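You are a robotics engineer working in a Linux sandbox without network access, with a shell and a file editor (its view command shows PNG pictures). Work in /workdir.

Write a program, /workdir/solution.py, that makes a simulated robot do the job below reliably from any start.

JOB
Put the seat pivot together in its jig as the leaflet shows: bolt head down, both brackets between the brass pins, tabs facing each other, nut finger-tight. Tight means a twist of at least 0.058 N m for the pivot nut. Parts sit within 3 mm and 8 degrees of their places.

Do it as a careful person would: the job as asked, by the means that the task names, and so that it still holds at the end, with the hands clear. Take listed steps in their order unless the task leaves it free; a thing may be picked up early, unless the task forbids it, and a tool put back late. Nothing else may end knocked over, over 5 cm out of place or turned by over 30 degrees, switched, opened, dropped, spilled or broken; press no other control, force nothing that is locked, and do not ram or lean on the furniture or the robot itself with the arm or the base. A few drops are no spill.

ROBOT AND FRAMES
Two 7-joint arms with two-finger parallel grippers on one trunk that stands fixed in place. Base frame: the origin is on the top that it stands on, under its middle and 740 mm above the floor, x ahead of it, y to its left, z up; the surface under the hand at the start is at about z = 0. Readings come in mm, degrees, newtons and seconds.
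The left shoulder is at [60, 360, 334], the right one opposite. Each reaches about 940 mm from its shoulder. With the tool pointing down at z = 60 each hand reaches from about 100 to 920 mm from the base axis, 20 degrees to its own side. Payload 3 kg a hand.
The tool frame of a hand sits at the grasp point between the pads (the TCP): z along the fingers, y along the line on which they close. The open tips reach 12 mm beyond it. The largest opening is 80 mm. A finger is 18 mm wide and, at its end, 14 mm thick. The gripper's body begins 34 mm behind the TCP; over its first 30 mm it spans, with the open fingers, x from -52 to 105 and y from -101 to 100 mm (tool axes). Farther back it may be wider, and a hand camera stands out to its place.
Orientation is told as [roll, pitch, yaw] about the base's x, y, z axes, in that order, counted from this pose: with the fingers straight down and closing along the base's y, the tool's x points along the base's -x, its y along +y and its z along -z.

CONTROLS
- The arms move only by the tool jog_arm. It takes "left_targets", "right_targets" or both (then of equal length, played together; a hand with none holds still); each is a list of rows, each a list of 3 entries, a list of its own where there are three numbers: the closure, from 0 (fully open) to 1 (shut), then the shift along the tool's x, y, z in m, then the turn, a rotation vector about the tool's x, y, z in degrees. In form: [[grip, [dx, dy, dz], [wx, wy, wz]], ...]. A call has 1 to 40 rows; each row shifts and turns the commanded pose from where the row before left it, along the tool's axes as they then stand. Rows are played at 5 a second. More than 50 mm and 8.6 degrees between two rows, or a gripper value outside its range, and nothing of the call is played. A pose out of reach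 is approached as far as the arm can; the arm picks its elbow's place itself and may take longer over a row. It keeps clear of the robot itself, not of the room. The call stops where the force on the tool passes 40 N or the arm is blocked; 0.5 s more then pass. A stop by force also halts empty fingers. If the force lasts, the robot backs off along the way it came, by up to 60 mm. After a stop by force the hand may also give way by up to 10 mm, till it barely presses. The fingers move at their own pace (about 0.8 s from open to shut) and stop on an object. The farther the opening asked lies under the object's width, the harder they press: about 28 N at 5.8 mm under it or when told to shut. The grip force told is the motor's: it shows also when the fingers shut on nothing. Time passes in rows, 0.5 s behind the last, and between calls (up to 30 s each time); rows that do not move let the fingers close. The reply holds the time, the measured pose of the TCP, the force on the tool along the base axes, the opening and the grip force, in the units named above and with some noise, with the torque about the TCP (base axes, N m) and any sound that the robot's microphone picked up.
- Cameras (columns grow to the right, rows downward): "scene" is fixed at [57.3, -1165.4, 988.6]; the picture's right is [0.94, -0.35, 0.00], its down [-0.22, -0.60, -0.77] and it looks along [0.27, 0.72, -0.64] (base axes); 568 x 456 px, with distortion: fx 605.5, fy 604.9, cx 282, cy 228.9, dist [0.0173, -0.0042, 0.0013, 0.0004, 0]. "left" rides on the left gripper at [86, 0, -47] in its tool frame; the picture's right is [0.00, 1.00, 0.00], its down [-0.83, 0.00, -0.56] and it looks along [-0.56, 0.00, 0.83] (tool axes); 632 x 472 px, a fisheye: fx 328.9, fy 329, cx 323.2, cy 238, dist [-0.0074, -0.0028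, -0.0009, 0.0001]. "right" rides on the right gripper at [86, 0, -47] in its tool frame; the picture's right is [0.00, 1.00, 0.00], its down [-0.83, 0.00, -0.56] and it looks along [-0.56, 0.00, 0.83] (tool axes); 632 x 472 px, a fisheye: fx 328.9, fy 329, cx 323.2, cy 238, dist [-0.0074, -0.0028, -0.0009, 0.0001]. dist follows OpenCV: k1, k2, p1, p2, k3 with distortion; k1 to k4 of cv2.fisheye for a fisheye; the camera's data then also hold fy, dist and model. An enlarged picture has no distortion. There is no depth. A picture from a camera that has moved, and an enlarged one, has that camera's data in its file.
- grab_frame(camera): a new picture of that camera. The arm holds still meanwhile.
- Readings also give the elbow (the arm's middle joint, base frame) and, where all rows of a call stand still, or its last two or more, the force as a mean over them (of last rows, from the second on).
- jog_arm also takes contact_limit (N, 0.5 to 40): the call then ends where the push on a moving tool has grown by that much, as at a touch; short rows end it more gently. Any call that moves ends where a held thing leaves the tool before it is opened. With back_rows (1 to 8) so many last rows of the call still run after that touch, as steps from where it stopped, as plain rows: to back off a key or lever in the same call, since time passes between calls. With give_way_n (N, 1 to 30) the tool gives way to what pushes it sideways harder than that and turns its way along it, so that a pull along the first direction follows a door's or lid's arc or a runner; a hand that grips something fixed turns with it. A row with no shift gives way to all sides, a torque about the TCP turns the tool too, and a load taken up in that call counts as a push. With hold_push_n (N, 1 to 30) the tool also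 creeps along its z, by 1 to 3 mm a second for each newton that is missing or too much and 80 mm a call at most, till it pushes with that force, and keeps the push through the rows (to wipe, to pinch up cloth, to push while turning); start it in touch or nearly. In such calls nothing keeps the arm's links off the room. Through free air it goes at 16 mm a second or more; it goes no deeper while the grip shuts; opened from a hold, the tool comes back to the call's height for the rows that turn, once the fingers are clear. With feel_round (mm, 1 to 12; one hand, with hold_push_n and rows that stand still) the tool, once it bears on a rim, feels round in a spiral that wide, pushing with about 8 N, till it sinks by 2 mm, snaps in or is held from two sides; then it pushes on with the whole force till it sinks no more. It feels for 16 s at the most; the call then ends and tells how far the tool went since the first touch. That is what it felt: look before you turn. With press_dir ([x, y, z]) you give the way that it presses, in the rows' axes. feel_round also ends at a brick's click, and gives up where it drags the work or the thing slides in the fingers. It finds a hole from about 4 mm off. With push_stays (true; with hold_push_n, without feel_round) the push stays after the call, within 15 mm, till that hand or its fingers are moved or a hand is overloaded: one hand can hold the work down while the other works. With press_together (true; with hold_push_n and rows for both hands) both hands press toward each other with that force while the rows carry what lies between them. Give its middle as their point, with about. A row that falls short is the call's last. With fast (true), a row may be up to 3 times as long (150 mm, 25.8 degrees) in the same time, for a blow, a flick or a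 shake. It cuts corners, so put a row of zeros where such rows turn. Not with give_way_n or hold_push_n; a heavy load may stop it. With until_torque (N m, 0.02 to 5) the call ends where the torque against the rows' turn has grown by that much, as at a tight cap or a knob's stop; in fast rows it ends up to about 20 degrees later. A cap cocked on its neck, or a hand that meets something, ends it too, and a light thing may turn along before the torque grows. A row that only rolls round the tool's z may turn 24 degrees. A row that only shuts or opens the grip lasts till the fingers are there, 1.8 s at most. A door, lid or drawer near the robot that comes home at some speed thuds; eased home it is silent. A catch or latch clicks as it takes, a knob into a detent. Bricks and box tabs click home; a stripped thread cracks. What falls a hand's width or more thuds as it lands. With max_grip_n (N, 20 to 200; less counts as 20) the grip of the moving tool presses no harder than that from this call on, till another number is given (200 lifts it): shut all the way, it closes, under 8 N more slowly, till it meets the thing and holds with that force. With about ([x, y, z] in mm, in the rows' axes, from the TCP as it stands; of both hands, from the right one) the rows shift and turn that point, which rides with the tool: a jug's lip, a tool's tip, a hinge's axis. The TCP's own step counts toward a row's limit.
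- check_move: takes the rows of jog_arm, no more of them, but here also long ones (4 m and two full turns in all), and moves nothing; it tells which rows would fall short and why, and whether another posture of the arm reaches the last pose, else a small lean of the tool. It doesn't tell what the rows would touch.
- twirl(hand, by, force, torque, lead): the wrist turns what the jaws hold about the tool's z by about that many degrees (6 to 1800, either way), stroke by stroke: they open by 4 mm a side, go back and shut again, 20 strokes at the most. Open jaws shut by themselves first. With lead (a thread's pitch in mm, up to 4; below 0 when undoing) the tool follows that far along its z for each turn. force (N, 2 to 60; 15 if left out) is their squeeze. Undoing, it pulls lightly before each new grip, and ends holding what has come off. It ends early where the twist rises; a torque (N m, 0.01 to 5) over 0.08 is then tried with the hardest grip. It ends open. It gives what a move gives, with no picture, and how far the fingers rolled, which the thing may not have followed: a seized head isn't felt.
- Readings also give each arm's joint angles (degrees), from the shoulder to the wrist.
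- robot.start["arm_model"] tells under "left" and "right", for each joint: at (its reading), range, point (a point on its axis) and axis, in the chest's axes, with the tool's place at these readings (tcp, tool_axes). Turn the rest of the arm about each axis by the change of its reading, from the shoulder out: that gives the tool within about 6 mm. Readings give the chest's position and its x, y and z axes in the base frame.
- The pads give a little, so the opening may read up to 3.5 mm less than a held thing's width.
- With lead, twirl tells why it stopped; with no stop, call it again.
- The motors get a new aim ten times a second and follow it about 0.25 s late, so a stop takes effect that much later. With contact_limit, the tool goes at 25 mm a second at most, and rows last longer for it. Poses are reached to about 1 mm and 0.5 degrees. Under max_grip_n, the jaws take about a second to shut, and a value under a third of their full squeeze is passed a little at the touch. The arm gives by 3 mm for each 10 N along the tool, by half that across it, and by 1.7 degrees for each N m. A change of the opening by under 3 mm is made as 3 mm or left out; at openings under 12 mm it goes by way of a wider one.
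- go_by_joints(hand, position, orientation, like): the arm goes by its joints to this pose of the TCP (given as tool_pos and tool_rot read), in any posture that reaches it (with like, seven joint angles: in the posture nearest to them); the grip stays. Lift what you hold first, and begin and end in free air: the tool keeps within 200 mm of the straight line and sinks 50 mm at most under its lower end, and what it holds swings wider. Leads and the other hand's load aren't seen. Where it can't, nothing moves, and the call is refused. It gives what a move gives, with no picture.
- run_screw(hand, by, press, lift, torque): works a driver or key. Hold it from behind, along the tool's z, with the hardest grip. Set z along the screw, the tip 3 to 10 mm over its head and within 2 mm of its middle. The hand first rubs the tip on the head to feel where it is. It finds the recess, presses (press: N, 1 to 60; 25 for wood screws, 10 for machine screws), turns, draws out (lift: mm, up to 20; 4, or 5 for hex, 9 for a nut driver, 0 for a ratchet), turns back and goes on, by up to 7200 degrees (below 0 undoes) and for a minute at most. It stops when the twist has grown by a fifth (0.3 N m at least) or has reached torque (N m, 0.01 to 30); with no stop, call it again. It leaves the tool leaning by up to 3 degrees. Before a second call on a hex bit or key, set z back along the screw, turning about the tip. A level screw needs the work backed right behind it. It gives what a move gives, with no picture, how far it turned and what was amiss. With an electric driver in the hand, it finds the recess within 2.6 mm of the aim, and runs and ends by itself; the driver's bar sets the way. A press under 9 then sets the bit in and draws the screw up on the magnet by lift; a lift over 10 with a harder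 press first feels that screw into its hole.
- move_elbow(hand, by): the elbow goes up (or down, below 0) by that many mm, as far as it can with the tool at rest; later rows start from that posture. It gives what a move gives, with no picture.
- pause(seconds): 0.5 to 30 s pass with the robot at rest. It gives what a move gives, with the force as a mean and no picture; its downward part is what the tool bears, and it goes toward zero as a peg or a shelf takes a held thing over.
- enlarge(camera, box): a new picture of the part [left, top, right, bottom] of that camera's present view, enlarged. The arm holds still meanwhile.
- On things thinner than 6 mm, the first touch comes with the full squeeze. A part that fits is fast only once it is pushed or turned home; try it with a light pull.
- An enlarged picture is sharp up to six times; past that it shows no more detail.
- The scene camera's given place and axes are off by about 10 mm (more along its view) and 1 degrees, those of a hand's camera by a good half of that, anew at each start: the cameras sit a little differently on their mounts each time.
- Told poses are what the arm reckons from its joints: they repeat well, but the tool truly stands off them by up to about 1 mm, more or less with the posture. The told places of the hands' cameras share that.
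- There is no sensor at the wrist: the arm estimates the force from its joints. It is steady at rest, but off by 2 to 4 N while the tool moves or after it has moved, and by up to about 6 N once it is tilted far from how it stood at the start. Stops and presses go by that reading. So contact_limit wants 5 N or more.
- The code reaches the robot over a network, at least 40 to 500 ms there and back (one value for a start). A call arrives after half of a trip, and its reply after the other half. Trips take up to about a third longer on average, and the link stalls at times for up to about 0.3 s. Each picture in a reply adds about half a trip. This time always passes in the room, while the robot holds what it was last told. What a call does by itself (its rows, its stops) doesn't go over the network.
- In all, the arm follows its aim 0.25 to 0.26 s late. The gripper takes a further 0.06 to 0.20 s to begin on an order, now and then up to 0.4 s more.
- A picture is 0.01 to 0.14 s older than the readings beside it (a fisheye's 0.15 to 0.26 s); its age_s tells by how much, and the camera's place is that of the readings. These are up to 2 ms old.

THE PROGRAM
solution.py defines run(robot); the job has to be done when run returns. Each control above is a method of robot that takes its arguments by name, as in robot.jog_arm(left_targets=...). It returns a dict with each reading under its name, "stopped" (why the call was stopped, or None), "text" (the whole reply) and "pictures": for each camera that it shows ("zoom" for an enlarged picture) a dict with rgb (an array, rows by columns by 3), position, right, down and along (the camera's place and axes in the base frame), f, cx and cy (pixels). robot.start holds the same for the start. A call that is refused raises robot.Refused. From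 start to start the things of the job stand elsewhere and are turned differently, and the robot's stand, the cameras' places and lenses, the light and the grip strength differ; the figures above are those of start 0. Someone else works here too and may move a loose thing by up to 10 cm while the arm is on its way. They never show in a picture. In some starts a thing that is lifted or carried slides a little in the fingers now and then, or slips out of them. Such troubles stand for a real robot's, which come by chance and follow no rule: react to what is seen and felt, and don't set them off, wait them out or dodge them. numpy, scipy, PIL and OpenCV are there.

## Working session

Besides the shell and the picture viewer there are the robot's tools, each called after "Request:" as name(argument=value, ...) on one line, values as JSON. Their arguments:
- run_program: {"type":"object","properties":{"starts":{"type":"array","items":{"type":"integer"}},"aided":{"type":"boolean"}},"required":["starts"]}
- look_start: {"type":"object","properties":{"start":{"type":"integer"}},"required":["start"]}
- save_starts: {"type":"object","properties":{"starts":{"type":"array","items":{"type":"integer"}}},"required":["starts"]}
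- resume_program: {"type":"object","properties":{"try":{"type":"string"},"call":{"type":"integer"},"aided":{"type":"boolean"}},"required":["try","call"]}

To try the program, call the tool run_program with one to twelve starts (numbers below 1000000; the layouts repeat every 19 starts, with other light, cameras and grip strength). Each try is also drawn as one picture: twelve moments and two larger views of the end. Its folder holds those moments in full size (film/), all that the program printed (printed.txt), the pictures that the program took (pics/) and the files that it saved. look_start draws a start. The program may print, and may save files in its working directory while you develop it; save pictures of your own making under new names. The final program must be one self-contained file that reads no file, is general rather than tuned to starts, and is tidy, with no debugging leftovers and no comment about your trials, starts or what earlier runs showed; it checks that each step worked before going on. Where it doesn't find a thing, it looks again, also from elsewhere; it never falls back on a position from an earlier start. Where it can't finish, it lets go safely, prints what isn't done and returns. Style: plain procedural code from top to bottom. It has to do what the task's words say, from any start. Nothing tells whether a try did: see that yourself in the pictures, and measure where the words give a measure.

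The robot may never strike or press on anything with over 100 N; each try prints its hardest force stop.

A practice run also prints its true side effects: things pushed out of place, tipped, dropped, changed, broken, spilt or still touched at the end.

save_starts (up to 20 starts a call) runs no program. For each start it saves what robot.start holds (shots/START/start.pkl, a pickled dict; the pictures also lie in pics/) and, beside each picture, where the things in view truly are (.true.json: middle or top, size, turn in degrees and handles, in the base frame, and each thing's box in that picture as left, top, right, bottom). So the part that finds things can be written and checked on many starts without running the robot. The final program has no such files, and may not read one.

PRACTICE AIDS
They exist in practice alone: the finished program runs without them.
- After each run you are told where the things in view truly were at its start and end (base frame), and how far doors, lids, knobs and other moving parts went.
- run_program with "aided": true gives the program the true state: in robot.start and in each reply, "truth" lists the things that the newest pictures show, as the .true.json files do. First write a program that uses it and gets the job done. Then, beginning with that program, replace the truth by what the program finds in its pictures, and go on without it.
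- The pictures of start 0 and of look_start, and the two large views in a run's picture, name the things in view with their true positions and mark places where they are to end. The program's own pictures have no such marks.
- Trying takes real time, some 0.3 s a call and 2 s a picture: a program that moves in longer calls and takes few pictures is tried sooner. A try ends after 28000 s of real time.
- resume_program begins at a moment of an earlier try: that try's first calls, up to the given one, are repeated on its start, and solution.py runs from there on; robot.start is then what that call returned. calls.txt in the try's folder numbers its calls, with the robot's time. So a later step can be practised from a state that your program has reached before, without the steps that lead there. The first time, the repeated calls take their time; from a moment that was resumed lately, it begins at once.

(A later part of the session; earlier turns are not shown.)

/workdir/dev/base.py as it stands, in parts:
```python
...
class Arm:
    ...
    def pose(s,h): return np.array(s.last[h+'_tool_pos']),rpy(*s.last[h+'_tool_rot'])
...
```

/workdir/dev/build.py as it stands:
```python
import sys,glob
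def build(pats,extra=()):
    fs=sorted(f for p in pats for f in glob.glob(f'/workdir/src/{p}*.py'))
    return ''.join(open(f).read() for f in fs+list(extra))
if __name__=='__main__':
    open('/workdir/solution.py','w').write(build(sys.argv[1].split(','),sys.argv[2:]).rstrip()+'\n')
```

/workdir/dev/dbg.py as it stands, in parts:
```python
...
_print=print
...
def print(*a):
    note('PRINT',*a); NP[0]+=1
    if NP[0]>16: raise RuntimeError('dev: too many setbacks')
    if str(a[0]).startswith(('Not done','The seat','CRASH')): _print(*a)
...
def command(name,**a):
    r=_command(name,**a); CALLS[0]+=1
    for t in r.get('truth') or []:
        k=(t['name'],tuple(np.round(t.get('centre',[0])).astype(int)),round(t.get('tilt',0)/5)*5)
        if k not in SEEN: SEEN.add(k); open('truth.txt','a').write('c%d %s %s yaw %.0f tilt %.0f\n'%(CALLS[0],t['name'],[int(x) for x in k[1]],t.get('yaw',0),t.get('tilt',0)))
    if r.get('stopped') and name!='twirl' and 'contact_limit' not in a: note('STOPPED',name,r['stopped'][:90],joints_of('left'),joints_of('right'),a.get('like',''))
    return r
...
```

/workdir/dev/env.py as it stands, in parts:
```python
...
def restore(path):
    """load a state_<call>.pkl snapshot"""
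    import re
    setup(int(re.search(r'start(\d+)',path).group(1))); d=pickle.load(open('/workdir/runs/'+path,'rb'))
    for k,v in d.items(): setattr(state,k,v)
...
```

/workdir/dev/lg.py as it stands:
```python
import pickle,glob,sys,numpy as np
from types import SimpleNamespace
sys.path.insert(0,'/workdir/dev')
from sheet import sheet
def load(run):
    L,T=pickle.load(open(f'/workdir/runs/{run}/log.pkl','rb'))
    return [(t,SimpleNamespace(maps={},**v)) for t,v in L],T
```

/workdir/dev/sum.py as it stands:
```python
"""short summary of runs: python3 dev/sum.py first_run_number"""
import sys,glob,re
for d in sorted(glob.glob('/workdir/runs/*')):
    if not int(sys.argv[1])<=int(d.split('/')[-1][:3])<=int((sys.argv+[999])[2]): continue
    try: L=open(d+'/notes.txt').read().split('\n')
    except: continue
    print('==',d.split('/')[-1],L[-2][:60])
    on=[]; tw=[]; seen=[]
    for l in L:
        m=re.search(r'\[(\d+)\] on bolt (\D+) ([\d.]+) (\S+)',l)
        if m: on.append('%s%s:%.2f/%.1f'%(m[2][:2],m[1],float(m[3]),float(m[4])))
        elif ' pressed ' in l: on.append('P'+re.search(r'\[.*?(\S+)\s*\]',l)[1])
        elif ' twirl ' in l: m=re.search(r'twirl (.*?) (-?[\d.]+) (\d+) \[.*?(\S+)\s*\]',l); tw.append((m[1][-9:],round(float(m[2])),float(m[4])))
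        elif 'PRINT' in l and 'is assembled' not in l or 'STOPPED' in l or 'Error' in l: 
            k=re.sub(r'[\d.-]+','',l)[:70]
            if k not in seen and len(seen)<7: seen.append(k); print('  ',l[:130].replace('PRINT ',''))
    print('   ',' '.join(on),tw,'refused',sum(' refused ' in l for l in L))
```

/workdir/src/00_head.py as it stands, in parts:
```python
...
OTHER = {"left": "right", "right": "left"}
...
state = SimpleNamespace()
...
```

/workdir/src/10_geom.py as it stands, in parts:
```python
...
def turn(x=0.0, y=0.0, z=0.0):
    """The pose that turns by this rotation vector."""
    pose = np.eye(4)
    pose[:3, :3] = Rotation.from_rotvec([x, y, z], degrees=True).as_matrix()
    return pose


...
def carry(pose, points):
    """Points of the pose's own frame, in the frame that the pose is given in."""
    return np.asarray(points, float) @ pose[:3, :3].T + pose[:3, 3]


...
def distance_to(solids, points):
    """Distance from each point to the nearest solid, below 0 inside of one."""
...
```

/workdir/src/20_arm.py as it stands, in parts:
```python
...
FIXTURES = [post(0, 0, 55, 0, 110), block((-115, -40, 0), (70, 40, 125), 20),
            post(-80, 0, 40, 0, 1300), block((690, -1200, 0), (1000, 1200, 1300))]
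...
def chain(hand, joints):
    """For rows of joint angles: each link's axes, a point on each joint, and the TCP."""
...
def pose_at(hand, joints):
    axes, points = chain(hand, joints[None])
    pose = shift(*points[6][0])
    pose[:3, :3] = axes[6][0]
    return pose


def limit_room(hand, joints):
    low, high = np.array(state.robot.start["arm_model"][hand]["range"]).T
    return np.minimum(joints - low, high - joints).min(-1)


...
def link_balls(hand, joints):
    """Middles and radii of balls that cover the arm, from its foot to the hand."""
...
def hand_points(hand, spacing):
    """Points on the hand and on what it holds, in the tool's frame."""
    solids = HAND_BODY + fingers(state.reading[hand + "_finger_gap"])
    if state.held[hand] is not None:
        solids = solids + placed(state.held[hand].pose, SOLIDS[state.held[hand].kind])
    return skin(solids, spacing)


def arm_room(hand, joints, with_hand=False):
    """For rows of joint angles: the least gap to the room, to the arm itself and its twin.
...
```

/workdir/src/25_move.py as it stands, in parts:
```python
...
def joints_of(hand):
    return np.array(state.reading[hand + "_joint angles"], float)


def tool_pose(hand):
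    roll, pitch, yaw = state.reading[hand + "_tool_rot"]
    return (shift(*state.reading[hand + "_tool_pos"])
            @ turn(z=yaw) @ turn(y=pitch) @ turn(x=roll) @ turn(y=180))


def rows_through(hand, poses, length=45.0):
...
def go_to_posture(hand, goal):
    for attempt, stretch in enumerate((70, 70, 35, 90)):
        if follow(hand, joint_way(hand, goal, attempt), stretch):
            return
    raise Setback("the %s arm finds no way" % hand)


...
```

Request:
run_program(starts=[1,4,5,6,7,8], aided=true)

```text
start 1: the program ran to its end; ended at 750 s after 404 calls; force stops 0; side effects: none; picture: runs/025_start1/film.png
truly, at the start (base frame, mm): pivot bolt middle [345.0, 169.0, 58.0], turned -116.0 degrees; lower hinge bracket middle [246.0, -337.0, 36.0], turned -107.0 degrees; leather pivot washer middle [303.0, 189.0, 18.0], turned -116.0 degrees; pivot spacer middle [241.0, 311.0, 6.0], turned 7.0 degrees; pivot tube middle [144.0, -134.0, 24.0], turned -67.0 degrees; pivot spacer middle [186.0, -79.0, 6.0], turned -89.0 degrees; leather pivot washer middle [280.0, 140.0, 18.0], turned -116.0 degrees; upper hinge bracket middle [189.0, -561.0, 4.0], turned 49.0 degrees; pivot nut middle [187.0, -136.0, 5.0], turned 7.0 degrees; leaflet middle [487.0, -266.0, 133.0], turned -92.0 degrees; hardware board middle [294.0, 110.0, 15.0], turned -116.0 degrees
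truly, at the end (base frame, mm): pivot bolt middle [270.0, -130.0, 61.0], turned 151.0 degrees; lower hinge bracket middle [246.0, -337.0, 36.0], turned -107.0 degrees; leather pivot washer middle [304.0, 189.0, 18.0], turned -116.0 degrees; pivot spacer middle [241.0, 311.0, 6.0], turned 7.0 degrees; pivot tube middle [144.0, -134.0, 24.0], turned -67.0 degrees; pivot spacer middle [186.0, -79.0, 6.0], turned -89.0 degrees; leather pivot washer middle [280.0, 140.0, 18.0], turned -116.0 degrees; upper hinge bracket middle [189.0, -561.0, 4.0], turned 49.0 degrees; pivot nut middle [187.0, -136.0, 5.0], turned 7.0 degrees
Not done (gave up on the lower bracket). Still to be fitted: lower bracket, washer, spacer, tube, spacer, washer, upper bracket, nut.

start 4: the program ran to its end; ended at 793 s after 471 calls; force stops 0; side effects: none; picture: runs/025_start4/film.png
truly, at the start (base frame, mm): pivot bolt middle [390.0, 195.0, 58.0], turned -90.0 degrees; lower hinge bracket middle [440.0, -341.0, 36.0], turned -71.0 degrees; leather pivot washer middle [344.0, 195.0, 18.0], turned -90.0 degrees; pivot spacer middle [432.0, 292.0, 6.0], turned -171.0 degrees; pivot tube middle [208.0, 12.0, 24.0], turned -71.0 degrees; pivot spacer middle [220.0, -149.0, 6.0], turned 80.0 degrees; leather pivot washer middle [344.0, 140.0, 18.0], turned -90.0 degrees; upper hinge bracket middle [513.0, -537.0, 8.0], turned -1.0 degrees; pivot nut middle [280.0, -49.0, 5.0], turned 56.0 degrees; leaflet middle [658.0, -198.0, 133.0], turned -89.0 degrees; hardware board middle [370.0, 120.0, 15.0], turned -90.0 degrees
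truly, at the end (base frame, mm): pivot bolt middle [370.0, -130.0, 61.0], turned -152.0 degrees; lower hinge bracket middle [408.0, -163.0, 32.0], turned -89.0 degrees; leather pivot washer middle [370.0, -130.0, 97.0], turned -34.0 degrees; pivot spacer middle [370.0, -130.0, 30.0], turned 126.0 degrees; pivot tube middle [370.0, -130.0, 60.0], turned -123.0 degrees; pivot spacer middle [370.0, -130.0, 89.0], turned 17.0 degrees; leather pivot washer middle [370.0, -130.0, 23.0], turned -177.0 degrees; upper hinge bracket middle [407.0, -163.0, 88.0], turned -91.0 degrees; pivot nut middle [370.0, -130.0, 108.0], turned 23.0 degrees
The seat pivot is assembled and its nut is tight.

start 5: the program ran to its end; ended at 709 s after 414 calls; force stops 0; side effects: none; picture: runs/025_start5/film.png
truly, at the start (base frame, mm): pivot bolt middle [236.0, 174.0, 58.0], turned -62.0 degrees; lower hinge bracket middle [370.0, -349.0, 36.0], turned -102.0 degrees; leather pivot washer middle [196.0, 153.0, 18.0], turned -62.0 degrees; pivot spacer middle [285.0, -189.0, 6.0], turned -171.0 degrees; pivot tube middle [462.0, -109.0, 24.0], turned 0.0 degrees; pivot spacer middle [460.0, -20.0, 6.0], turned 132.0 degrees; leather pivot washer middle [221.0, 104.0, 18.0], turned -62.0 degrees; upper hinge bracket middle [314.0, -536.0, 8.0], turned -50.0 degrees; pivot nut middle [313.0, 33.0, 13.0], turned -140.0 degrees; leaflet middle [621.0, -56.0, 133.0], turned -81.0 degrees
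truly, at the end (base frame, mm): pivot bolt middle [370.0, -130.0, 61.0], turned 27.0 degrees; lower hinge bracket middle [408.0, -162.0, 32.0], turned -89.0 degrees; leather pivot washer middle [370.0, -130.0, 97.0], turned -21.0 degrees; pivot spacer middle [370.0, -130.0, 30.0], turned -107.0 degrees; pivot tube middle [370.0, -130.0, 60.0], turned 85.0 degrees; pivot spacer middle [370.0, -130.0, 89.0], turned 178.0 degrees; leather pivot washer middle [370.0, -130.0, 23.0], turned -3.0 degrees; upper hinge bracket middle [407.0, -163.0, 88.0], turned -91.0 degrees; pivot nut middle [370.0, -130.0, 108.0], turned -160.0 degrees
The seat pivot is assembled and its nut is tight.

start 6: the program ran to its end; ended at 514 s after 321 calls; force stops 0; side effects: none; picture: runs/025_start6/film.png
truly, at the start (base frame, mm): pivot bolt middle [291.0, 81.0, 58.0], turned -106.0 degrees; lower hinge bracket middle [389.0, -347.0, 36.0], turned -107.0 degrees; leather pivot washer middle [247.0, 94.0, 18.0], turned -106.0 degrees; pivot spacer middle [191.0, -95.0, 9.0], turned -17.0 degrees; pivot tube middle [484.0, -139.0, 11.0], turned 90.0 degrees; pivot spacer middle [501.0, 147.0, 6.0], turned -3.0 degrees; leather pivot washer middle [231.0, 42.0, 18.0], turned -106.0 degrees; upper hinge bracket middle [360.0, -476.0, 7.0], turned 60.0 degrees; pivot nut middle [258.0, -45.0, 13.0], turned -106.0 degrees; leaflet middle [604.0, -200.0, 133.0], turned -93.0 degrees; bracket rest middle [359.0, -410.0, 21.0], turned -107.0 degrees
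truly, at the end (base frame, mm): pivot bolt middle [370.0, -130.0, 61.0], turned 150.0 degrees; lower hinge bracket middle [408.0, -163.0, 32.0], turned -90.0 degrees; leather pivot washer middle [247.0, 94.0, 18.0], turned -106.0 degrees; pivot spacer middle [191.0, -95.0, 9.0], turned -17.0 degrees; pivot tube middle [370.0, -130.0, 60.0], turned 161.0 degrees; pivot spacer middle [370.0, -130.0, 30.0], turned 54.0 degrees; leather pivot washer middle [370.0, -130.0, 23.0], turned -178.0 degrees; upper hinge bracket middle [360.0, -476.0, 7.0], turned 60.0 degrees; pivot nut middle [258.0, -45.0, 13.0], turned -106.0 degrees
Not done (gave up on the spacer). Still to be fitted: spacer, washer, upper bracket, nut.

start 7: the program ran to its end; ended at 795 s after 413 calls; force stops 0; side effects: none; picture: runs/025_start7/film.png
truly, at the start (base frame, mm): pivot bolt middle [284.0, 225.0, 58.0], turned -81.0 degrees; lower hinge bracket middle [351.0, -316.0, 36.0], turned -97.0 degrees; leather pivot washer middle [239.0, 217.0, 18.0], turned -81.0 degrees; pivot spacer middle [426.0, 165.0, 6.0], turned -161.0 degrees; pivot tube middle [427.0, 74.0, 24.0], turned -155.0 degrees; pivot spacer middle [545.0, 157.0, 6.0], turned 107.0 degrees; leather pivot washer middle [248.0, 163.0, 18.0], turned -81.0 degrees; upper hinge bracket middle [343.0, -449.0, 11.0], turned 27.0 degrees; pivot nut middle [320.0, 53.0, 13.0], turned 39.0 degrees; leaflet middle [661.0, -92.0, 133.0], turned -88.0 degrees
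truly, at the end (base frame, mm): pivot bolt middle [370.0, -130.0, 61.0], turned -153.0 degrees; lower hinge bracket middle [408.0, -162.0, 32.0], turned -89.0 degrees; leather pivot washer middle [370.0, -130.0, 23.0], turned -18.0 degrees; pivot spacer middle [370.0, -130.0, 30.0], turned 171.0 degrees; pivot tube middle [370.0, -130.0, 60.0], turned 130.0 degrees; pivot spacer middle [370.0, -130.0, 89.0], turned 44.0 degrees; leather pivot washer middle [370.0, -130.0, 97.0], turned -142.0 degrees; upper hinge bracket middle [407.0, -163.0, 88.0], turned -91.0 degrees; pivot nut middle [370.0, -130.0, 108.0], turned -43.0 degrees
The seat pivot is assembled and its nut is tight.

start 8: the program ran to its end; ended at 208 s after 136 calls; force stops 0; side effects: none; picture: runs/025_start8/film.png
truly, at the start (base frame, mm): pivot bolt middle [327.0, 118.0, 58.0], turned -60.0 degrees; lower hinge bracket middle [333.0, -399.0, 36.0], turned -94.0 degrees; leather pivot washer middle [287.0, 95.0, 18.0], turned -60.0 degrees; pivot spacer middle [241.0, -171.0, 6.0], turned 10.0 degrees; pivot tube middle [388.0, -142.0, 34.0], turned 124.0 degrees; pivot spacer middle [475.0, -119.0, 6.0], turned -55.0 degrees; leather pivot washer middle [314.0, 47.0, 18.0], turned -60.0 degrees; upper hinge bracket middle [352.0, -608.0, 6.0], turned 152.0 degrees; pivot nut middle [395.0, 7.0, 13.0], turned -60.0 degrees; leaflet middle [618.0, -166.0, 133.0], turned -96.0 degrees; hardware board middle [347.0, 43.0, 15.0], turned -60.0 degrees
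truly, at the end (base frame, mm): pivot bolt middle [370.0, -180.0, 61.0], turned -151.0 degrees; lower hinge bracket middle [333.0, -399.0, 36.0], turned -94.0 degrees; leather pivot washer middle [287.0, 95.0, 18.0], turned -60.0 degrees; pivot spacer middle [241.0, -171.0, 6.0], turned 10.0 degrees; pivot tube middle [388.0, -142.0, 34.0], turned 124.0 degrees; pivot spacer middle [475.0, -119.0, 6.0], turned -55.0 degrees; leather pivot washer middle [314.0, 47.0, 18.0], turned -60.0 degrees; upper hinge bracket middle [352.0, -608.0, 6.0], turned 152.0 degrees; pivot nut middle [395.0, 7.0, 13.0], turned -60.0 degrees; leaflet middle [618.0, -166.0, 133.0], turned -96.0 degrees
CRASH
```

```bash
cd /workdir; python3 dev/sum.py 25
```

```text
== 025_start1 c348 750s  END cpu 294 real 997
   c113 178s  Trying another view: the left arm finds no way
   c142 250s  Setback with the lower bracket: the left arm finds no way
   c346 746s  Not done (gave up on the lower bracket). Still to be fitted: lower bracket, washer, spacer, tube, spacer, washer,
    bo8:0.61/0.8 [] refused 56
== 025_start4 c471 793s  END cpu 130 real 1426
   c238 339s  STOPPED go_by_joints stopped (left hand): the held thing left the tool; the commanded pose is now the measured  [ 58.  
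   c238 339s  Setback with the tube: the left arm was stopped: stopped (left hand): the held thing left the tool; the commanded
   c386 558s  STOPPED jog_arm stopped in row 5 (right hand): the held thing left the tool; the commanded pose is now the [-62.9 -25.1
   c386 558s  Setback with the upper bracket: the right hand did not get there: stopped in row 5 (right hand): the held thing l
    bo8:0.69/0.5 lo17:0.70/0.1 wa26:0.73/2.1 sp35:0.71/-0.2 P0.8 tu48:0.72/1.3 sp57:0.75/-0.1 wa66:0.80/1.3 up78:0.66/1.2 nu86:0.70/1.1 [('None', 900, 2.91), ('None', 900, 0.21), ('asked for', 28, -0.29)] refused 0
== 025_start5 c414 709s  END cpu 117 real 1349
    bo8:0.70/0.5 lo17:0.65/-0.1 wa26:0.61/1.9 sp35:0.58/0.8 P0.56 tu44:0.54/0.5 sp53:0.68/0.1 wa62:0.61/0.8 up71:0.60/0.8 nu79:0.59/1.5 [('None', 900, 4.08), ('None', 900, 1.78), ('asked for', 27, 1.08)] refused 0
== 025_start6 c321 514s  END cpu 139 real 813
   c73 132s  Moving the tube to a better place
   c306 473s  Setback with the spacer: there is no way to grasp the spacer
   c319 504s  Not done (gave up on the spacer). Still to be fitted: spacer, washer, upper bracket, nut.
    bo11:0.71/0.5 lo20:0.72/-0.7 wa29:0.61/1.9 sp38:0.66/0.3 P1.41 tu47:0.61/-0.1 [] refused 0
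== 025_start7 c413 795s  END cpu 110 real 1436
    bo8:0.68/0.4 lo17:0.70/0.2 wa26:0.60/2.0 sp35:0.66/0.1 P0.4 tu44:0.68/0.8 sp53:0.71/0.5 wa62:0.69/1.3 up71:0.70/2.1 nu79:0.73/1.2 [('None', 900, 5.15), ('None', 791, 0.75), ('asked for', 120, 0.45), ('asked for', 2, 0.25)] refused 0
== 025_start8 c128 208s  END cpu 81 real 364
   c119 192s  Trying another view: the left arm finds no way
   c119 192s  Trying another view: no clear way for the left arm
   c119 192s  Could not look at a lower bracket: no place to look from
       if NP[0]>16: raise RuntimeError('dev: too many setbacks')
   RuntimeError: dev: too many setbacks
    bo8:0.64/1.1 [] refused 8
```

```bash
cd /workdir && sed -n '/^c10[5-9] /p;/^c1[1-4][0-9] /p' runs/025_start1/notes.txt | sed 's/go_by_joints was refused: it found no way there; nothing moved//' | cut -c1-190 | head -22; echo; sed -n '/^c10[5-9] /p;/^c1[1-4][0-9] /p' runs/025_start8/notes.txt | sed 's/go_by_joints was refused: it found no way there; nothing moved//' | cut -c1-190 | head -16; grep -c "nothing moved" runs/025_start8/notes.txt; sed -n '/^c30[0-9] /p' runs/025_start6/notes.txt | cut -c1-200 | head -5
```

```text
c105 165s [7] jig 0.80 [ 270.34 -130.76    0.06] -90.19
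c106 165s [8] on bolt bolt 0.61 0.77 [-0.13 -0.74] 0.00
c106 165s  ===== fit lower bracket cpu 66 real 309
c106 165s  refused  [ 59.6  16.6   7.1 131.   -3.2  32.3 -21.9] [ 80.56  35.45  -6.22  80.45 -23.93  60.04 -93.  ] [ 302.76 -341.2   265.96]
c108 170s  refused  [ 10.  -30.2   0.  135.1   0.   74.9   0. ] [ 80.61  32.89  -5.93  75.4  -22.86  67.13 -96.09] [ 302.76 -341.2   330.  ]
c111 174s  refused  [ 58.3   1.5   1.9 105.1 -11.8  71.3 -71.9] [ 80.61  32.89  -5.93  75.4  -22.86  67.13 -96.09] [ 302.76 -341.2   330.  ]
c113 178s  refused  [ 10.  -30.1  -0.1 135.1   0.1  74.8  -0.2] [ 80.61  32.89  -5.93  75.4  -22.86  67.13 -96.09] [ 302.76 -341.2   330.  ]
c113 178s  PRINT Trying another view: the left arm finds no way
c123 192s [9] lower bracket [0.78, 0.67] [ 219.76 -293.86   22.12] 0.19
c123 192s  grasp cost 4.05
c134 238s  refused  [ 35.3  11.5   7.2 106.   -2.3  62.9  47.7] [61.02 52.99 13.95 76.9  -4.13 50.85 95.  ] [ 279.28 -346.82   81.51]
c136 240s  refused  [ 41.4   0.8  12.1 113.   -1.7  66.2  71.6] [61.02 52.99 13.95 76.9  -4.13 50.85 95.  ] [ 279.28 -346.82   81.51]
c140 246s  refused  [56.2 25.6 11.3 96.1 -3.9 59.1 91.9] [61.02 52.99 13.95 76.9  -4.13 50.85 95.  ] [ 279.28 -346.82   81.51]
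c142 250s  refused  [  9.9 -30.1   0.1 135.1   0.1  74.9   0. ] [61.02 52.99 13.95 76.9  -4.13 50.85 95.  ] [ 279.28 -346.82   81.51]
c142 250s  PRINT Setback with the lower bracket: the left arm finds no way
c142 250s  ===== fit lower bracket cpu 101 real 411
c142 250s  refused  [  9.9 -30.1   0.1 135.1   0.1  74.9   0. ] [ 80.21  35.42  -5.86  80.37 -24.14  60.14 -93.  ] [ 303.79 -341.06  266.64]
c144 254s  refused  [ 44.9 -14.2  -1.3 119.3  -5.6  73.8 -48.6] [ 80.26  32.9   -5.56  75.35 -23.07  67.15 -96.07] [ 303.79 -341.06  330.  ]
c147 258s  refused  [ 63.    1.4   5.7 105.3 -11.7  71.1 -84. ] [ 80.26  32.9   -5.56  75.35 -23.07  67.15 -96.07] [ 303.79 -341.06  330.  ]
c149 262s  refused  [  9.8 -30.1   0.1 135.1   0.1  74.9   0. ] [ 80.26  32.9   -5.56  75.35 -23.07  67.15 -96.07] [ 303.79 -341.06  330.  ]
c149 262s  PRINT Trying another view: the left arm finds no way

c107 174s [7] jig 0.70 [ 369.79 -179.37   -0.62] -89.67
c108 174s [8] on bolt bolt 0.64 1.06 [ 0.43 -0.81] 0.00
c108 174s  ===== fit lower bracket cpu 75 real 328
c109 177s  refused  [62.9 49.4 -3.2 71.2  4.  60.2 42.7] [ 77.54  70.41 -20.57  30.91  19.61  80.48 107.  ] [ 319.99 -402.    173.33]
c111 180s  refused  [68.3 13.4 -4.4 88.1  5.2 79.  75.9] [ 76.56  71.03 -20.06  26.63  19.05  83.74 107.66] [ 319.79 -401.38  192.86]
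c117 189s  refused  [ 74.3  45.8 -13.   53.3  12.9  81.8 104.1] [ 76.56  71.03 -20.06  26.63  19.05  83.74 107.66] [ 319.79 -401.38  192.86]
c119 192s  refused  [ 53.2  50.9  -4.3  33.1  32.8  80.3 106.9] [ 76.56  71.03 -20.06  26.63  19.05  83.74 107.66] [ 319.79 -401.38  192.86]
c119 192s  PRINT Trying another view: the left arm finds no way
c119 192s  PRINT Trying another view: no clear way for the left arm
c119 192s  PRINT Trying another view: no clear way for the left arm
c119 192s  PRINT Trying another view: no clear way for the left arm
c119 192s  PRINT Could not look at a lower bracket: no place to look from
c119 192s  refused  [ 53.2  50.9  -4.3  33.1  32.8  80.3 106.9] [ 77.55  70.42 -20.59  30.89  19.63  80.5  107.  ] [ 319.99 -402.    173.38]
c120 196s  refused  [ 64.1  15.3  -5.2  82.7  12.9  78.1 107.1] [ 76.56  71.03 -20.07  26.62  19.06  83.75 107.66] [ 319.78 -401.38  192.9 ]
c126 205s  refused  [ 74.1  45.8 -13.6  53.4  13.4  81.8 108.1] [ 76.56  71.03 -20.07  26.62  19.06  83.75 107.66] [ 319.78 -401.38  192.9 ]
c128 208s  refused  [ 53.   50.8  -4.4  33.4  33.3  80.1 108.8] [ 76.56  71.03 -20.07  26.62  19.06  83.75 107.66] [ 319.78 -401.38  192.9 ]
8
c300 459s [49] around
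c306 473s [50] small [(0.93, 'spacer'), (0.47, 'tube'), (0.1, 'tube'), (0.1, 'nut')] [ 352.97 -111.49   19.19]
c306 473s  grasp cost inf
c306 473s  grasp cost inf
c306 473s  PRINT Setback with the spacer: there is no way to grasp the spacer
```

```bash
cd /workdir && cat > dev/t.py <<'E'
from env import *
def show(hand,j,tw):
    j=np.array(j,float); m,r=link_balls(hand,j[None]); m2,_=link_balls(OTHER[hand],tw[None])
    g=np.linalg.norm(m[0][:,None]-m2[0],axis=2)-r[:,None]-r
    pts=carry(pose_at(hand,j),hand_points(hand,15)); g2=(np.linalg.norm(pts[:,None]-m2[0],axis=2)-r).min(0)
    f=[(distance_to([s],m[0])-r) for s in FIXTURES[:3]]
    P=chain(hand,j[None])[1]
    print(j,'tcp',P[6][0].round(),'elb',P[3][0].round(),'wr',P[4][0].round(),'arm-twin',tuple(map(int,np.unravel_index(g.argmin(),g.shape))),round(g.min()),'hand',g2.argmin(),round(g2.min()),'fix',[round(x.min()) for x in f],'lim',round(limit_room(hand,j)))
restore('025_start1/state_106.pkl'); tw=joints_of('right'); print(tw, np.array(state.start['arm_model']['left']['range']).T)
for j in ([80.56,35.45,-6.22,80.45,-23.93,60.04,-93],[80.61,32.89,-5.93,75.4,-22.86,67.13,-96.09],[61.02,52.99,13.95,76.9,-4.13,50.85,95],[77.54,70.41,-20.57,30.91,19.61,80.48,107.],[76.56,71.03,-20.06,26.63,19.05,83.74,107.66]): show('left',j,tw)
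O=pickle.load(open('/workdir/runs/024_start7/out.pkl','rb'))
print()
for o in sorted(O,key=lambda o:-o[3]):
    if o[0]=='left' and o[5][1] and o[3]>20: show('left',o[1],o[2])
E
cd dev; python3 t.py | cut -c1-220
```

```text
[-63.8 -24.9  -1.1 124.9  -0.3  80.1 -19.6] [[-164.  -99. -164.    6. -164.  -33. -209.]
 [ 164.   99.  164.  174.  164.  179.  119.]]
[ 80.6  35.5  -6.2  80.5 -23.9  60.  -93. ] tcp [ 303. -341.  266.] elb [110. 115. 544.] wr [ 211. -253.  452.] arm-twin (15, 4) 33 hand 4 47 fix [235, 245, 73] lim 64
[ 80.6  32.9  -5.9  75.4 -22.9  67.1 -96.1] tcp [ 303. -341.  330.] elb [108. 124. 555.] wr [ 207. -254.  514.] arm-twin (14, 8) 66 hand 4 56 fix [235, 245, 77] lim 66
[61.  53.  13.9 76.9 -4.1 50.9 95. ] tcp [ 279. -347.   81.] elb [188.  87. 460.] wr [ 279. -253.  286.] arm-twin (13, 4) 74 hand 1 56 fix [235, 245, 131] lim 24
[ 77.5  70.4 -20.6  30.9  19.6  80.5 107. ] tcp [ 320. -402.  173.] elb [158.  50. 367.] wr [ 286. -321.  380.] arm-twin (13, 4) 62 hand 4 65 fix [187, 168, 95] lim 12
[ 76.6  71.  -20.1  26.6  19.1  83.7 107.7] tcp [ 320. -401.  193.] elb [163.  51. 363.] wr [ 286. -320.  400.] arm-twin (13, 4) 68 hand 4 64 fix [185, 166, 100] lim 11

[ 42.1   5.7  22.8 124.6  28.1  55.2  69. ] tcp [ 234. -151.  257.] elb [118. 264. 641.] wr [259. -53. 458.] arm-twin (15, 4) 175 hand 4 84 fix [235, 245, 185] lim 49
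[ -15.6    3.8   88.3  140.5  -13.3   14.7 -169. ] tcp [ 213. -175.  254.] elb [105. 287. 649.] wr [180. -12. 405.] arm-twin (15, 4) 135 hand 4 69 fix [235, 245, 158] lim 34
[ 44.9   9.2  25.6 123.5  -5.3  48.3  37. ] tcp [ 250. -163.  233.] elb [123. 247. 634.] wr [226. -78. 440.] arm-twin (15, 4) 116 hand 4 55 fix [235, 245, 169] lim 50
[105.9  13.9 -39.  121.   11.6  48.7  55. ] tcp [ 273. -167.  226.] elb [ 72. 213. 625.] wr [229. -91. 433.] arm-twin (15, 4) 125 hand 4 84 fix [235, 245, 120] lim 53
[142.5   9.6 -68.1 135.1 -62.8  33.5 -67. ] tcp [ 255. -156.  238.] elb [ 41. 249. 640.] wr [159. -46. 409.] arm-twin (15, 4) 98 hand 4 44 fix [229, 209, 94] lim 22
[ 95.1  11.9 -30.4 125.1  43.   48.   71. ] tcp [ 246. -170.  214.] elb [ 90. 222. 629.] wr [247. -67. 414.] arm-twin (15, 4) 168 hand 4 74 fix [235, 245, 135] lim 48
[70.9 63.2 -2.8 40.7 49.3 69.2 91. ] tcp [ 239. -467.  246.] elb [168.  60. 403.] wr [ 305. -308.  391.] arm-twin (13, 4) 85 hand 4 38 fix [235, 219, 104] lim 28
[ 74.3  23.9  -4.4 102.4   2.2  53.8  93. ] tcp [ 278. -252.  222.] elb [121. 166. 589.] wr [ 246. -170.  429.] arm-twin (15, 4) 79 hand 4 26 fix [235, 245, 112] lim 26
[58.1 47.8 20.1 63.3 -2.3 92.7 31. ] tcp [ 252. -291.  222.] elb [187. 102. 489.] wr [ 297. -272.  441.] arm-twin (15, 4) 80 hand 4 27 fix [235, 245, 136] lim 51
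[ 50.5  20.8  22.4 107.7   2.   41.  -39. ] tcp [ 258. -278.  256.] elb [152. 198. 602.] wr [ 243. -147.  438.] arm-twin (15, 4) 90 hand 4 30 fix [235, 245, 158] lim 66
[59.9 31.9  2.9 91.5 28.8 91.2 37. ] tcp [ 234. -195.  221.] elb [175. 153. 559.] wr [ 342. -173.  417.] arm-twin (15, 4) 143 hand 4 71 fix [235, 245, 146] lim 67
[68.2 65.7 11.  40.9 36.9 68.1 89. ] tcp [ 193. -468.  215.] elb [165.  56. 390.] wr [ 276. -320.  363.] arm-twin (13, 4) 49 hand 4 23 fix [235, 217, 100] lim 30
[71.8 29.1 -8.6 94.  29.2 69.8 55. ] tcp [ 275. -252.  223.] elb [142. 150. 571.] wr [ 311. -176.  432.] arm-twin (15, 4) 138 hand 4 45 fix [235, 245, 117] lim 64
```

```bash
cd /workdir && echo 025_start1/state_106.pkl > resume.txt && cat > exp.py <<'E'
robot=state.robot
def tryj(j,tag):
    j=np.array(j,float); pose=pose_at('left',j); ang=Rotation.from_matrix((pose @ turn(y=180))[:3, :3]).as_euler("xyz", True)
    try: command("go_by_joints", hand='left', position=pose[:3, 3].tolist(), orientation=ang.tolist(), like=j.tolist()); _print(tag,'ok',np.abs(joints_of('left')-j).max().round()); return True
    except Refusal as e: _print(tag,'REFUSED')
def chk(j):
    rows=rows_through('left',[pose_at('left',np.array(j,float))]); r=robot.check_move(left_targets=rows[:40]); _print(r['text'][:400])
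A=np.array([80.61,32.89,-5.93,75.4,-22.86,67.13,-96.09]); B=np.array([61.02,52.99,13.95,76.9,-4.13,50.85,95])
for G,S in ((A,np.array([58.3,1.5,1.9,105.1,-11.8,71.3,-71.9])),(B,np.array([56.2,25.6,11.3,96.1,-3.9,59.1,91.9]))):
    go_to_posture('left',S); chk(G)
    for f in (0.5,0.7,0.8,0.9,1.0):
        if not tryj(S+f*(G-S),'%.1f'%f): break
    if f<=1: chk(G); _print(joints_of('left'),tool_pose('left')[:3,3],arm_room('left',joints_of('left')[None],True))
E
```

```text
(no output)
```

Request:
resume_program(try="025_start1", call=106)

```text
start 1: the program ran to its end; ended at 179 s after 15 calls; force stops 0; side effects: none; picture: runs/026_start1/film.png
truly, at the start (base frame, mm): pivot bolt middle [345.0, 169.0, 58.0], turned -116.0 degrees; lower hinge bracket middle [246.0, -337.0, 36.0], turned -107.0 degrees; leather pivot washer middle [303.0, 189.0, 18.0], turned -116.0 degrees; pivot spacer middle [241.0, 311.0, 6.0], turned 7.0 degrees; pivot tube middle [144.0, -134.0, 24.0], turned -67.0 degrees; pivot spacer middle [186.0, -79.0, 6.0], turned -89.0 degrees; leather pivot washer middle [280.0, 140.0, 18.0], turned -116.0 degrees; upper hinge bracket middle [189.0, -561.0, 4.0], turned 49.0 degrees; pivot nut middle [187.0, -136.0, 5.0], turned 7.0 degrees; leaflet middle [487.0, -266.0, 133.0], turned -92.0 degrees; hardware board middle [294.0, 110.0, 15.0], turned -116.0 degrees
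truly, at the end (base frame, mm): pivot bolt middle [270.0, -130.0, 61.0], turned 151.0 degrees; lower hinge bracket middle [246.0, -337.0, 36.0], turned -107.0 degrees; leather pivot washer middle [304.0, 189.0, 18.0], turned -116.0 degrees; pivot spacer middle [241.0, 311.0, 6.0], turned 7.0 degrees; pivot tube middle [144.0, -134.0, 24.0], turned -67.0 degrees; pivot spacer middle [186.0, -79.0, 6.0], turned -89.0 degrees; leather pivot washer middle [280.0, 140.0, 18.0], turned -116.0 degrees; upper hinge bracket middle [189.0, -561.0, 4.0], turned 49.0 degrees; pivot nut middle [187.0, -136.0, 5.0], turned 7.0 degrees; leaflet middle [487.0, -266.0, 133.0], turned -92.0 degrees; bracket rest middle [216.0, -400.0, 21.0], turned -107.0 degrees; hardware board middle [294.0, 110.0, 15.0], turned -116.0 degrees
every row is in reach
0.5 ok 1.0
0.7 ok 1.0
0.8 ok 1.0
0.9 ok 0.0
1.0 REFUSED
every row is in reach
[ 78.7  29.7  -5.6  78.5 -21.4  67.5 -93.6] [ 317.1 -320.9  341.1] [47.01]
every row is in reach
0.5 REFUSED
every row is in reach
[56.2 25.6 11.3 96.1 -3.9 59.1 91.9] [ 328.2 -250.9  248.2] [44.51]
```

```bash
cd /workdir && rm exp.py; sed -n '/^c2[89][0-9] /p' runs/025_start6/notes.txt | cut -c1-200 | tail -4; python3 dev/pics.py '025_start6' 48 49 50; cat dev/pics.py
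```

```text
c293 452s [46] jig 0.73 [ 370.49 -130.7    -0.82] -90.21
c294 452s [47] on bolt tube 0.61 -0.12 [0.58 0.15] 0.22
c294 452s  ===== fit spacer cpu 106 real 733
c297 456s [48] small [(0.59, 'spacer'), (0.46, 'tube'), (0.32, 'spacer'), (0.26, 'tube')] [195.86 -96.31   8.93]
import sys,glob,numpy as np
from PIL import Image
sys.path.insert(0,'/workdir/dev'); from sheet import sheet
d=sorted(glob.glob('/workdir/runs/%s'%sys.argv[1]))[-1]; ids=[int(x) for x in sys.argv[2:]]
n=len(ids); sheet([np.array(Image.open(f'{d}/n/{i:03d}.jpg').resize((632,632))) for i in ids],'/workdir/v/a.png',min(n,3 if n<7 else 4),labels=ids,scale=1 if n<3 else .7 if n<7 else .55)
```

View /workdir/v/a.png

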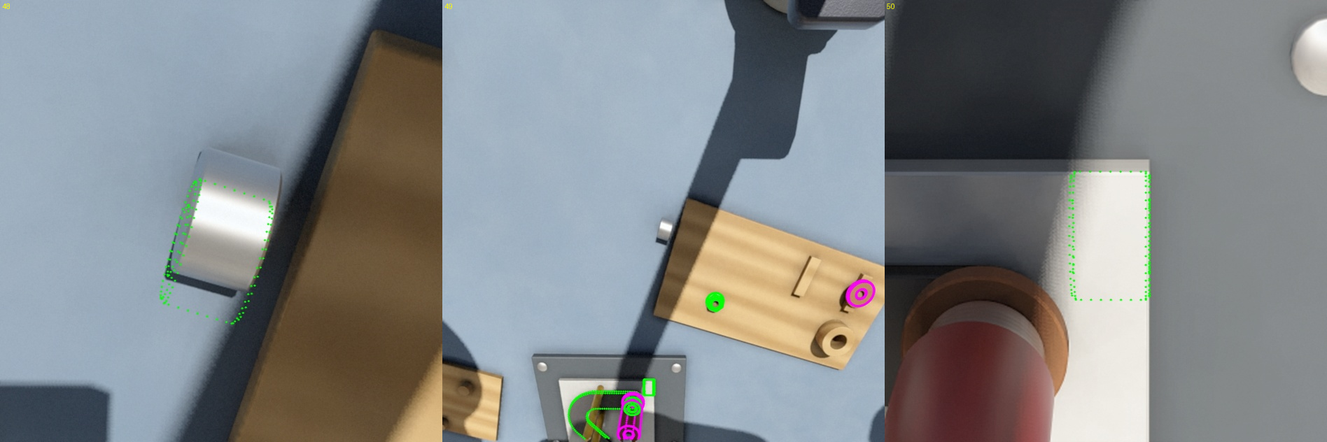

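```bash
cd /workdir && cat src/35_vision.py
```

```text
# ---------------------------------------------------------------- measuring in pictures

def tone_of(view, blur):
    """The picture's log colours, in which an edge is as strong in shade as in the sun."""
    if blur not in view.maps:
        view.maps[blur] = cv2.GaussianBlur(np.log(view.rgb.astype(np.float32) + 15), (0, 0), blur)
    return view.maps[blur]


def own_hand(view):
    return placed(view.tool, HAND_BODY[:1] + fingers(view.opening))


def hidden(solids, eye, points, depth):
    """Which points are seen from eye only through more than depth of a solid."""
    result = np.zeros(len(points), bool)
    start = points + 1.5 * unit(eye - points)
    for solid in solids:
        frame, half, _ = solid
        local = (start - frame[:3, 3]) @ frame[:3, :3]
        run = (eye - start) @ frame[:3, :3] + 1e-9
        one, two = (-half + depth - local) / run, (half - depth - local) / run
        enter = np.maximum(np.minimum(one, two).max(1), 0)
        leave = np.minimum(np.maximum(one, two).min(1), 1)
        hit = np.flatnonzero((enter < leave) & ~result)
        if len(hit):
            parts = np.linspace(enter[hit], leave[hit], 7)[1:-1, :, None]
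            inside = distance_to([solid], start[hit] + parts * (eye - start[hit]))
            result[hit] = inside.min(0) < -depth
    return result


def facing(edges, eye):
    """The edges that face the eye, which is given in their own frame."""
    sight = eye - edges[:, :3]
    first, second = (edges[:, 6:9] * sight).sum(1) > 0, (edges[:, 9:12] * sight).sum(1) > 0
    return edges[np.where(edges[:, 12] > 0, first != second, first | second)]


def shown_edges(view, kind, pose, blockers):
    """The edges of a thing at pose that this view shows, in the thing's frame."""
    eye = camera_of(view)[:3, 3]
    edges = facing(EDGES[kind], carry(inverse(pose), eye))
    points = carry(pose, edges[:, :3])
    keep = in_frame(view, pixels_of(view, points))
    edges, points = edges[keep], points[keep]
    return edges[~(hidden(placed(pose, SOLIDS[kind]), eye, points, 0.6)
                   | hidden(blockers + own_hand(view), eye, points, -0.5))]


def plan_of(view, plane, count, cell, screens=()):
    """The picture laid onto the x-y plane of a pose, and where that plane is truly seen."""
    ticks = cell * np.arange(-count, count + 1)
    grid = carry(plane, np.stack(np.broadcast_arrays(ticks[None], ticks[:, None], 0), -1))
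    pixels = pixels_of(view, grid).astype(np.float32)
    eye = camera_of(view)[:3, 3]
    shrink = cell * view.focal[0] / np.linalg.norm(plane[:3, 3] - eye)
    tone = tone_of(view, float(np.clip(round(shrink * 0.8) / 2, 0.5, 6)))
    plan = cv2.remap(tone, pixels[..., 0], pixels[..., 1], cv2.INTER_LINEAR,
                     borderMode=cv2.BORDER_REPLICATE)
    coarse = grid[::3, ::3]
    covered = hidden(own_hand(view) + list(screens), eye, coarse.reshape(-1, 3), -0.5)
    covered = np.kron(covered.reshape(coarse.shape[:2]), np.ones((3, 3), bool))
    covered = covered[:len(ticks), :len(ticks)]
    return plan, in_frame(view, pixels, 2) & ~covered


def gradients(plan):
    """The squares and the product of the colour gradient's two components."""
    plan = cv2.GaussianBlur(plan, (0, 0), 0.6)
    gx, gy = cv2.Scharr(plan, -1, 1, 0) / 16, cv2.Scharr(plan, -1, 0, 1) / 16
    return (gx * gx).sum(2), (gx * gy).sum(2), (gy * gy).sum(2)


def edge_maps(plan, seen):
    """For twelve directions: how well each cell shows an edge that runs that way."""
    xx, xy, yy = gradients(plan)
    strength = (xx + yy) / (xx + yy + 0.2 ** 2)
    across = np.arctan2(2 * xy, xx - yy) / 2
    maps = np.stack([strength * np.sin(across - a) ** 12 for a in np.arange(12) * np.pi / 12])
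    maps = [(m + cv2.dilate(m, np.ones((3, 3)))) / 2 for m in maps.astype(np.float32)]
    maps = maps - 0.7 * np.mean(maps, 0)
    return np.where(seen, maps, 0.1).astype(np.float32)


def search(views, kind, poses, reach, cell, count=1, plane=None, blockers=None, screens=()):
    """Slide the thing, in each of the poses, up to reach along a plane (a level one if none
    is given). Returns the best places as (score, pose)."""
    if plane is None:
        plane = shift(*carry(poses[0], EDGES[kind][:, :3].mean(0)))
    to_plane, slide = inverse(plane), int(np.ceil(reach / cell))
    templates = []
    for view in views:
        eye = carry(to_plane, camera_of(view)[:3, 3])
        templates.append([])
        for pose in poses:
            edges = (shown_edges(view, kind, pose, blockers) if blockers is not None else
                     facing(EDGES[kind], carry(inverse(pose), camera_of(view)[:3, 3])))
            edges = moved_edges(to_plane @ pose, edges)
            ends = np.stack([edges[:, :3], edges[:, :3] + 0.1 * edges[:, 3:6]]) - eye
            ends = eye[:2] - ends[..., :2] * eye[2] / ends[..., 2:]
            way = np.arctan2(*(ends[1] - ends[0]).T[::-1]) * 12 / np.pi
            rows = np.c_[np.round(way) % 12, np.round(ends[0] / cell)].astype(int)
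            rows = rows[np.sort(np.unique(rows, axis=0, return_index=True)[1])]
            templates[-1].append(rows[::1 + len(rows) // 130])
    size = max(np.abs(rows[:, 1:]).max(initial=0) for each in templates for rows in each)
    maps = [edge_maps(*plan_of(view, plane, size + slide, cell, screens)) for view in views]
    found = []
    for i, pose in enumerate(poses):
        score = np.zeros((2 * slide + 1,) * 2, np.float32)
        for layers, each in zip(maps, templates):
            for way, x, y in each[i] + (0, size, size):
                score += layers[way, y:y + 2 * slide + 1, x:x + 2 * slide + 1]
        score /= max(1, sum(len(each[i]) for each in templates))
        for _ in range(min(count, 3)):
            y, x = np.unravel_index(score.argmax(), score.shape)
            found.append((float(score[y, x]), plane @ shift(cell * (x - slide), cell * (y - slide))
                          @ to_plane @ pose))
            score[max(0, y - 4):y + 5, max(0, x - 4):x + 5] = -1
    best = []
    for score, pose in sorted(found, key=lambda pair: -pair[0]):
        if all(apart(kind, pose, other) > 3 * cell for _, other in best):
            best.append((score, pose))
            if len(best) == count:
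                break
    return best


def apart(kind, one, other):
    """How far the thing's points lie apart in two poses, at the most."""
    points = EDGES[kind][::25, :3]
    return np.linalg.norm(carry(one, points) - carry(other, points), axis=1).max()


def edge_offsets(view, pixels, normals, sigma):
    """Look for edges across the model's. Returns their offsets, weights and supports."""
    blur = float(np.clip(round(sigma / 2) / 2, 1, 3))
    step = 0.6 * blur
    marks = step * np.arange(-int(3 * sigma / step) - 3, int(3 * sigma / step) + 4)
    sideways = np.c_[-normals[:, 1], normals[:, 0]]
    lines = []
    for side in (-3, -1.5, 0, 1.5, 3):
        at = pixels[:, None] + marks[:, None] * normals[:, None] + side * sideways[:, None]
        at = at.astype(np.float32)
        lines.append(cv2.remap(tone_of(view, blur), at[..., 0], at[..., 1], cv2.INTER_CUBIC,
                               borderMode=cv2.BORDER_REPLICATE))
    profile = np.mean(lines, 0)
    slope = np.linalg.norm(profile[:, 2:] - profile[:, :-2], axis=2) * 2.1
    slant = np.linalg.norm(lines[3] - lines[1], axis=2)[:, 2:-2] * 0.83 * blur
    before, here, after = slope[:, :-2], slope[:, 1:-1], slope[:, 2:]
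    peak = (here > before) & (here >= after)
    offset = marks[2:-2] + peak * step / 2 * (before - after) / np.minimum(
        before - 2 * here + after, -1e-9)
    votes = peak * here ** 2 / (here ** 2 + 0.12 ** 2 + (2.5 * slant) ** 2)
    votes *= np.exp(-offset ** 2 / (2 * sigma ** 2))
    total = votes.sum(1) + 1e-9
    mean = (votes * offset).sum(1) / total
    spread = (votes * (offset - mean[:, None]) ** 2).sum(1) / total
    return mean, total / (total + 0.2) / (1 + spread / (0.5 * sigma) ** 2), votes.max(1)


def nudged(pose, change):
    return pose @ shift(*change[:3]) @ turn(*change[3:6])


def refine(views, kind, pose, slack, start, blockers=(), about=None, mount_play=0.0, rounds=12,
           wobble=0.35):
    """Fit the thing's edges to those in the pictures, from at most about start mm off.

    slack tells how far it may shift along and turn about the axes of the pose about (its
    own if none is given). Several views may each be off by about wobble mm. With mount_play
    the camera's seat on its hand is fitted too. Returns the share of the edges that the
    pictures bear out, and the pose.
    """
    hand = views[0].hand
    mount = state.mount[hand]
    about = pose if about is None else about
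    inner = inverse(about) @ pose
    wobble *= len(views) > 1
    prior = np.r_[slack, mount_play * np.array([6, 6, 6, 0.7, 0.7, 0.7]), [wobble] * 2 * len(views)]
    free = np.flatnonzero(prior)
    x, support = np.zeros(len(prior)), [0.0]
    for done in np.minimum(1, np.arange(rounds) / (rounds - 3)):
        now = nudged(about, x) @ inner
        square, pull, support = np.diag(prior[free] ** -2.0), -x[free] / prior[free] ** 2, []
        for k, view in enumerate(views):
            edges = shown_edges(view, kind, now, list(blockers))
            if len(edges) < 8:
                continue
            seen = moved_edges(inverse(camera_of(view)) @ now, edges)
            scale = view.focal[0] / np.median(seen[:, 2])
            pixels = project(view, seen[:, :3])
            runs = (project(view, seen[:, :3] + 0.01 * seen[:, 3:6]) - pixels) / 0.01 / scale
            normals = unit(runs)[:, ::-1] * (-1, 1)
            rates = normals[:, :, None] * view.focal[0] / seen[:, 2:3, None]
            rates = np.c_[rates[..., 0], -(rates[..., 0] * seen[:, :2]).sum(1) / seen[:, 2]]
            own = rates @ (inverse(camera_of(view)) @ nudged(about, x))[:3, :3]
            slopes = np.zeros((len(edges), len(prior)))
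            slopes[:, :3] = rates @ (inverse(camera_of(view)) @ about)[:3, :3]
            slopes[:, 3:6] = np.radians(np.cross(carry(inner, edges[:, :3]), own))
            slopes[:, 6:12] = -np.c_[rates, np.radians(np.cross(seen[:, :3], rates))]
            slopes[:, 12 + 2 * k:14 + 2 * k] = scale * normals
            finest = max(1.0, 0.13 * scale)
            sigma = max(finest, start * scale) ** (1 - done) * finest ** done
            offsets, weights, votes = edge_offsets(
                view, pixels + scale * x[12 + 2 * k:14 + 2 * k], normals, sigma)
            weights *= np.minimum(1, (runs ** 2).sum(1) * 4) / sigma ** 2
            square += slopes[:, free].T @ (weights[:, None] * slopes[:, free])
            pull += slopes[:, free].T @ (weights * offsets)
            support += list(votes)
        x[free] += np.linalg.solve(square, pull)
        state.mount[hand] = nudged(mount, x[6:12])
    return float(np.sum(support) / (len(support) + 10)), nudged(about, x) @ inner


def cell_for(view, point):
    return max(0.45, 2.2 * np.linalg.norm(camera_of(view)[:3, 3] - point) / view.focal[0])


def match(view, kind, poses, plane, reach, slack, blockers=(), about=None):
    """Search along the plane, then refine the first pose and the best finds about the plane's
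    origin, or the pose about. Returns the best (support, pose)."""
    cell = cell_for(view, plane[:3, 3])
    guesses = [poses[0]] + [pose for _, pose in search([view], kind, poses, reach, cell, 3, plane,
                                                       list(blockers))]
    about = shift(*plane[:3, 3]) if about is None else about
    fits = [refine([view], kind, guess, slack, 1.5 * cell, blockers,
                   guess @ inverse(poses[0]) @ about) for guess in guesses]
    return max(fits, key=lambda fit: fit[0] + 0.02 * (fit is fits[0]))
```

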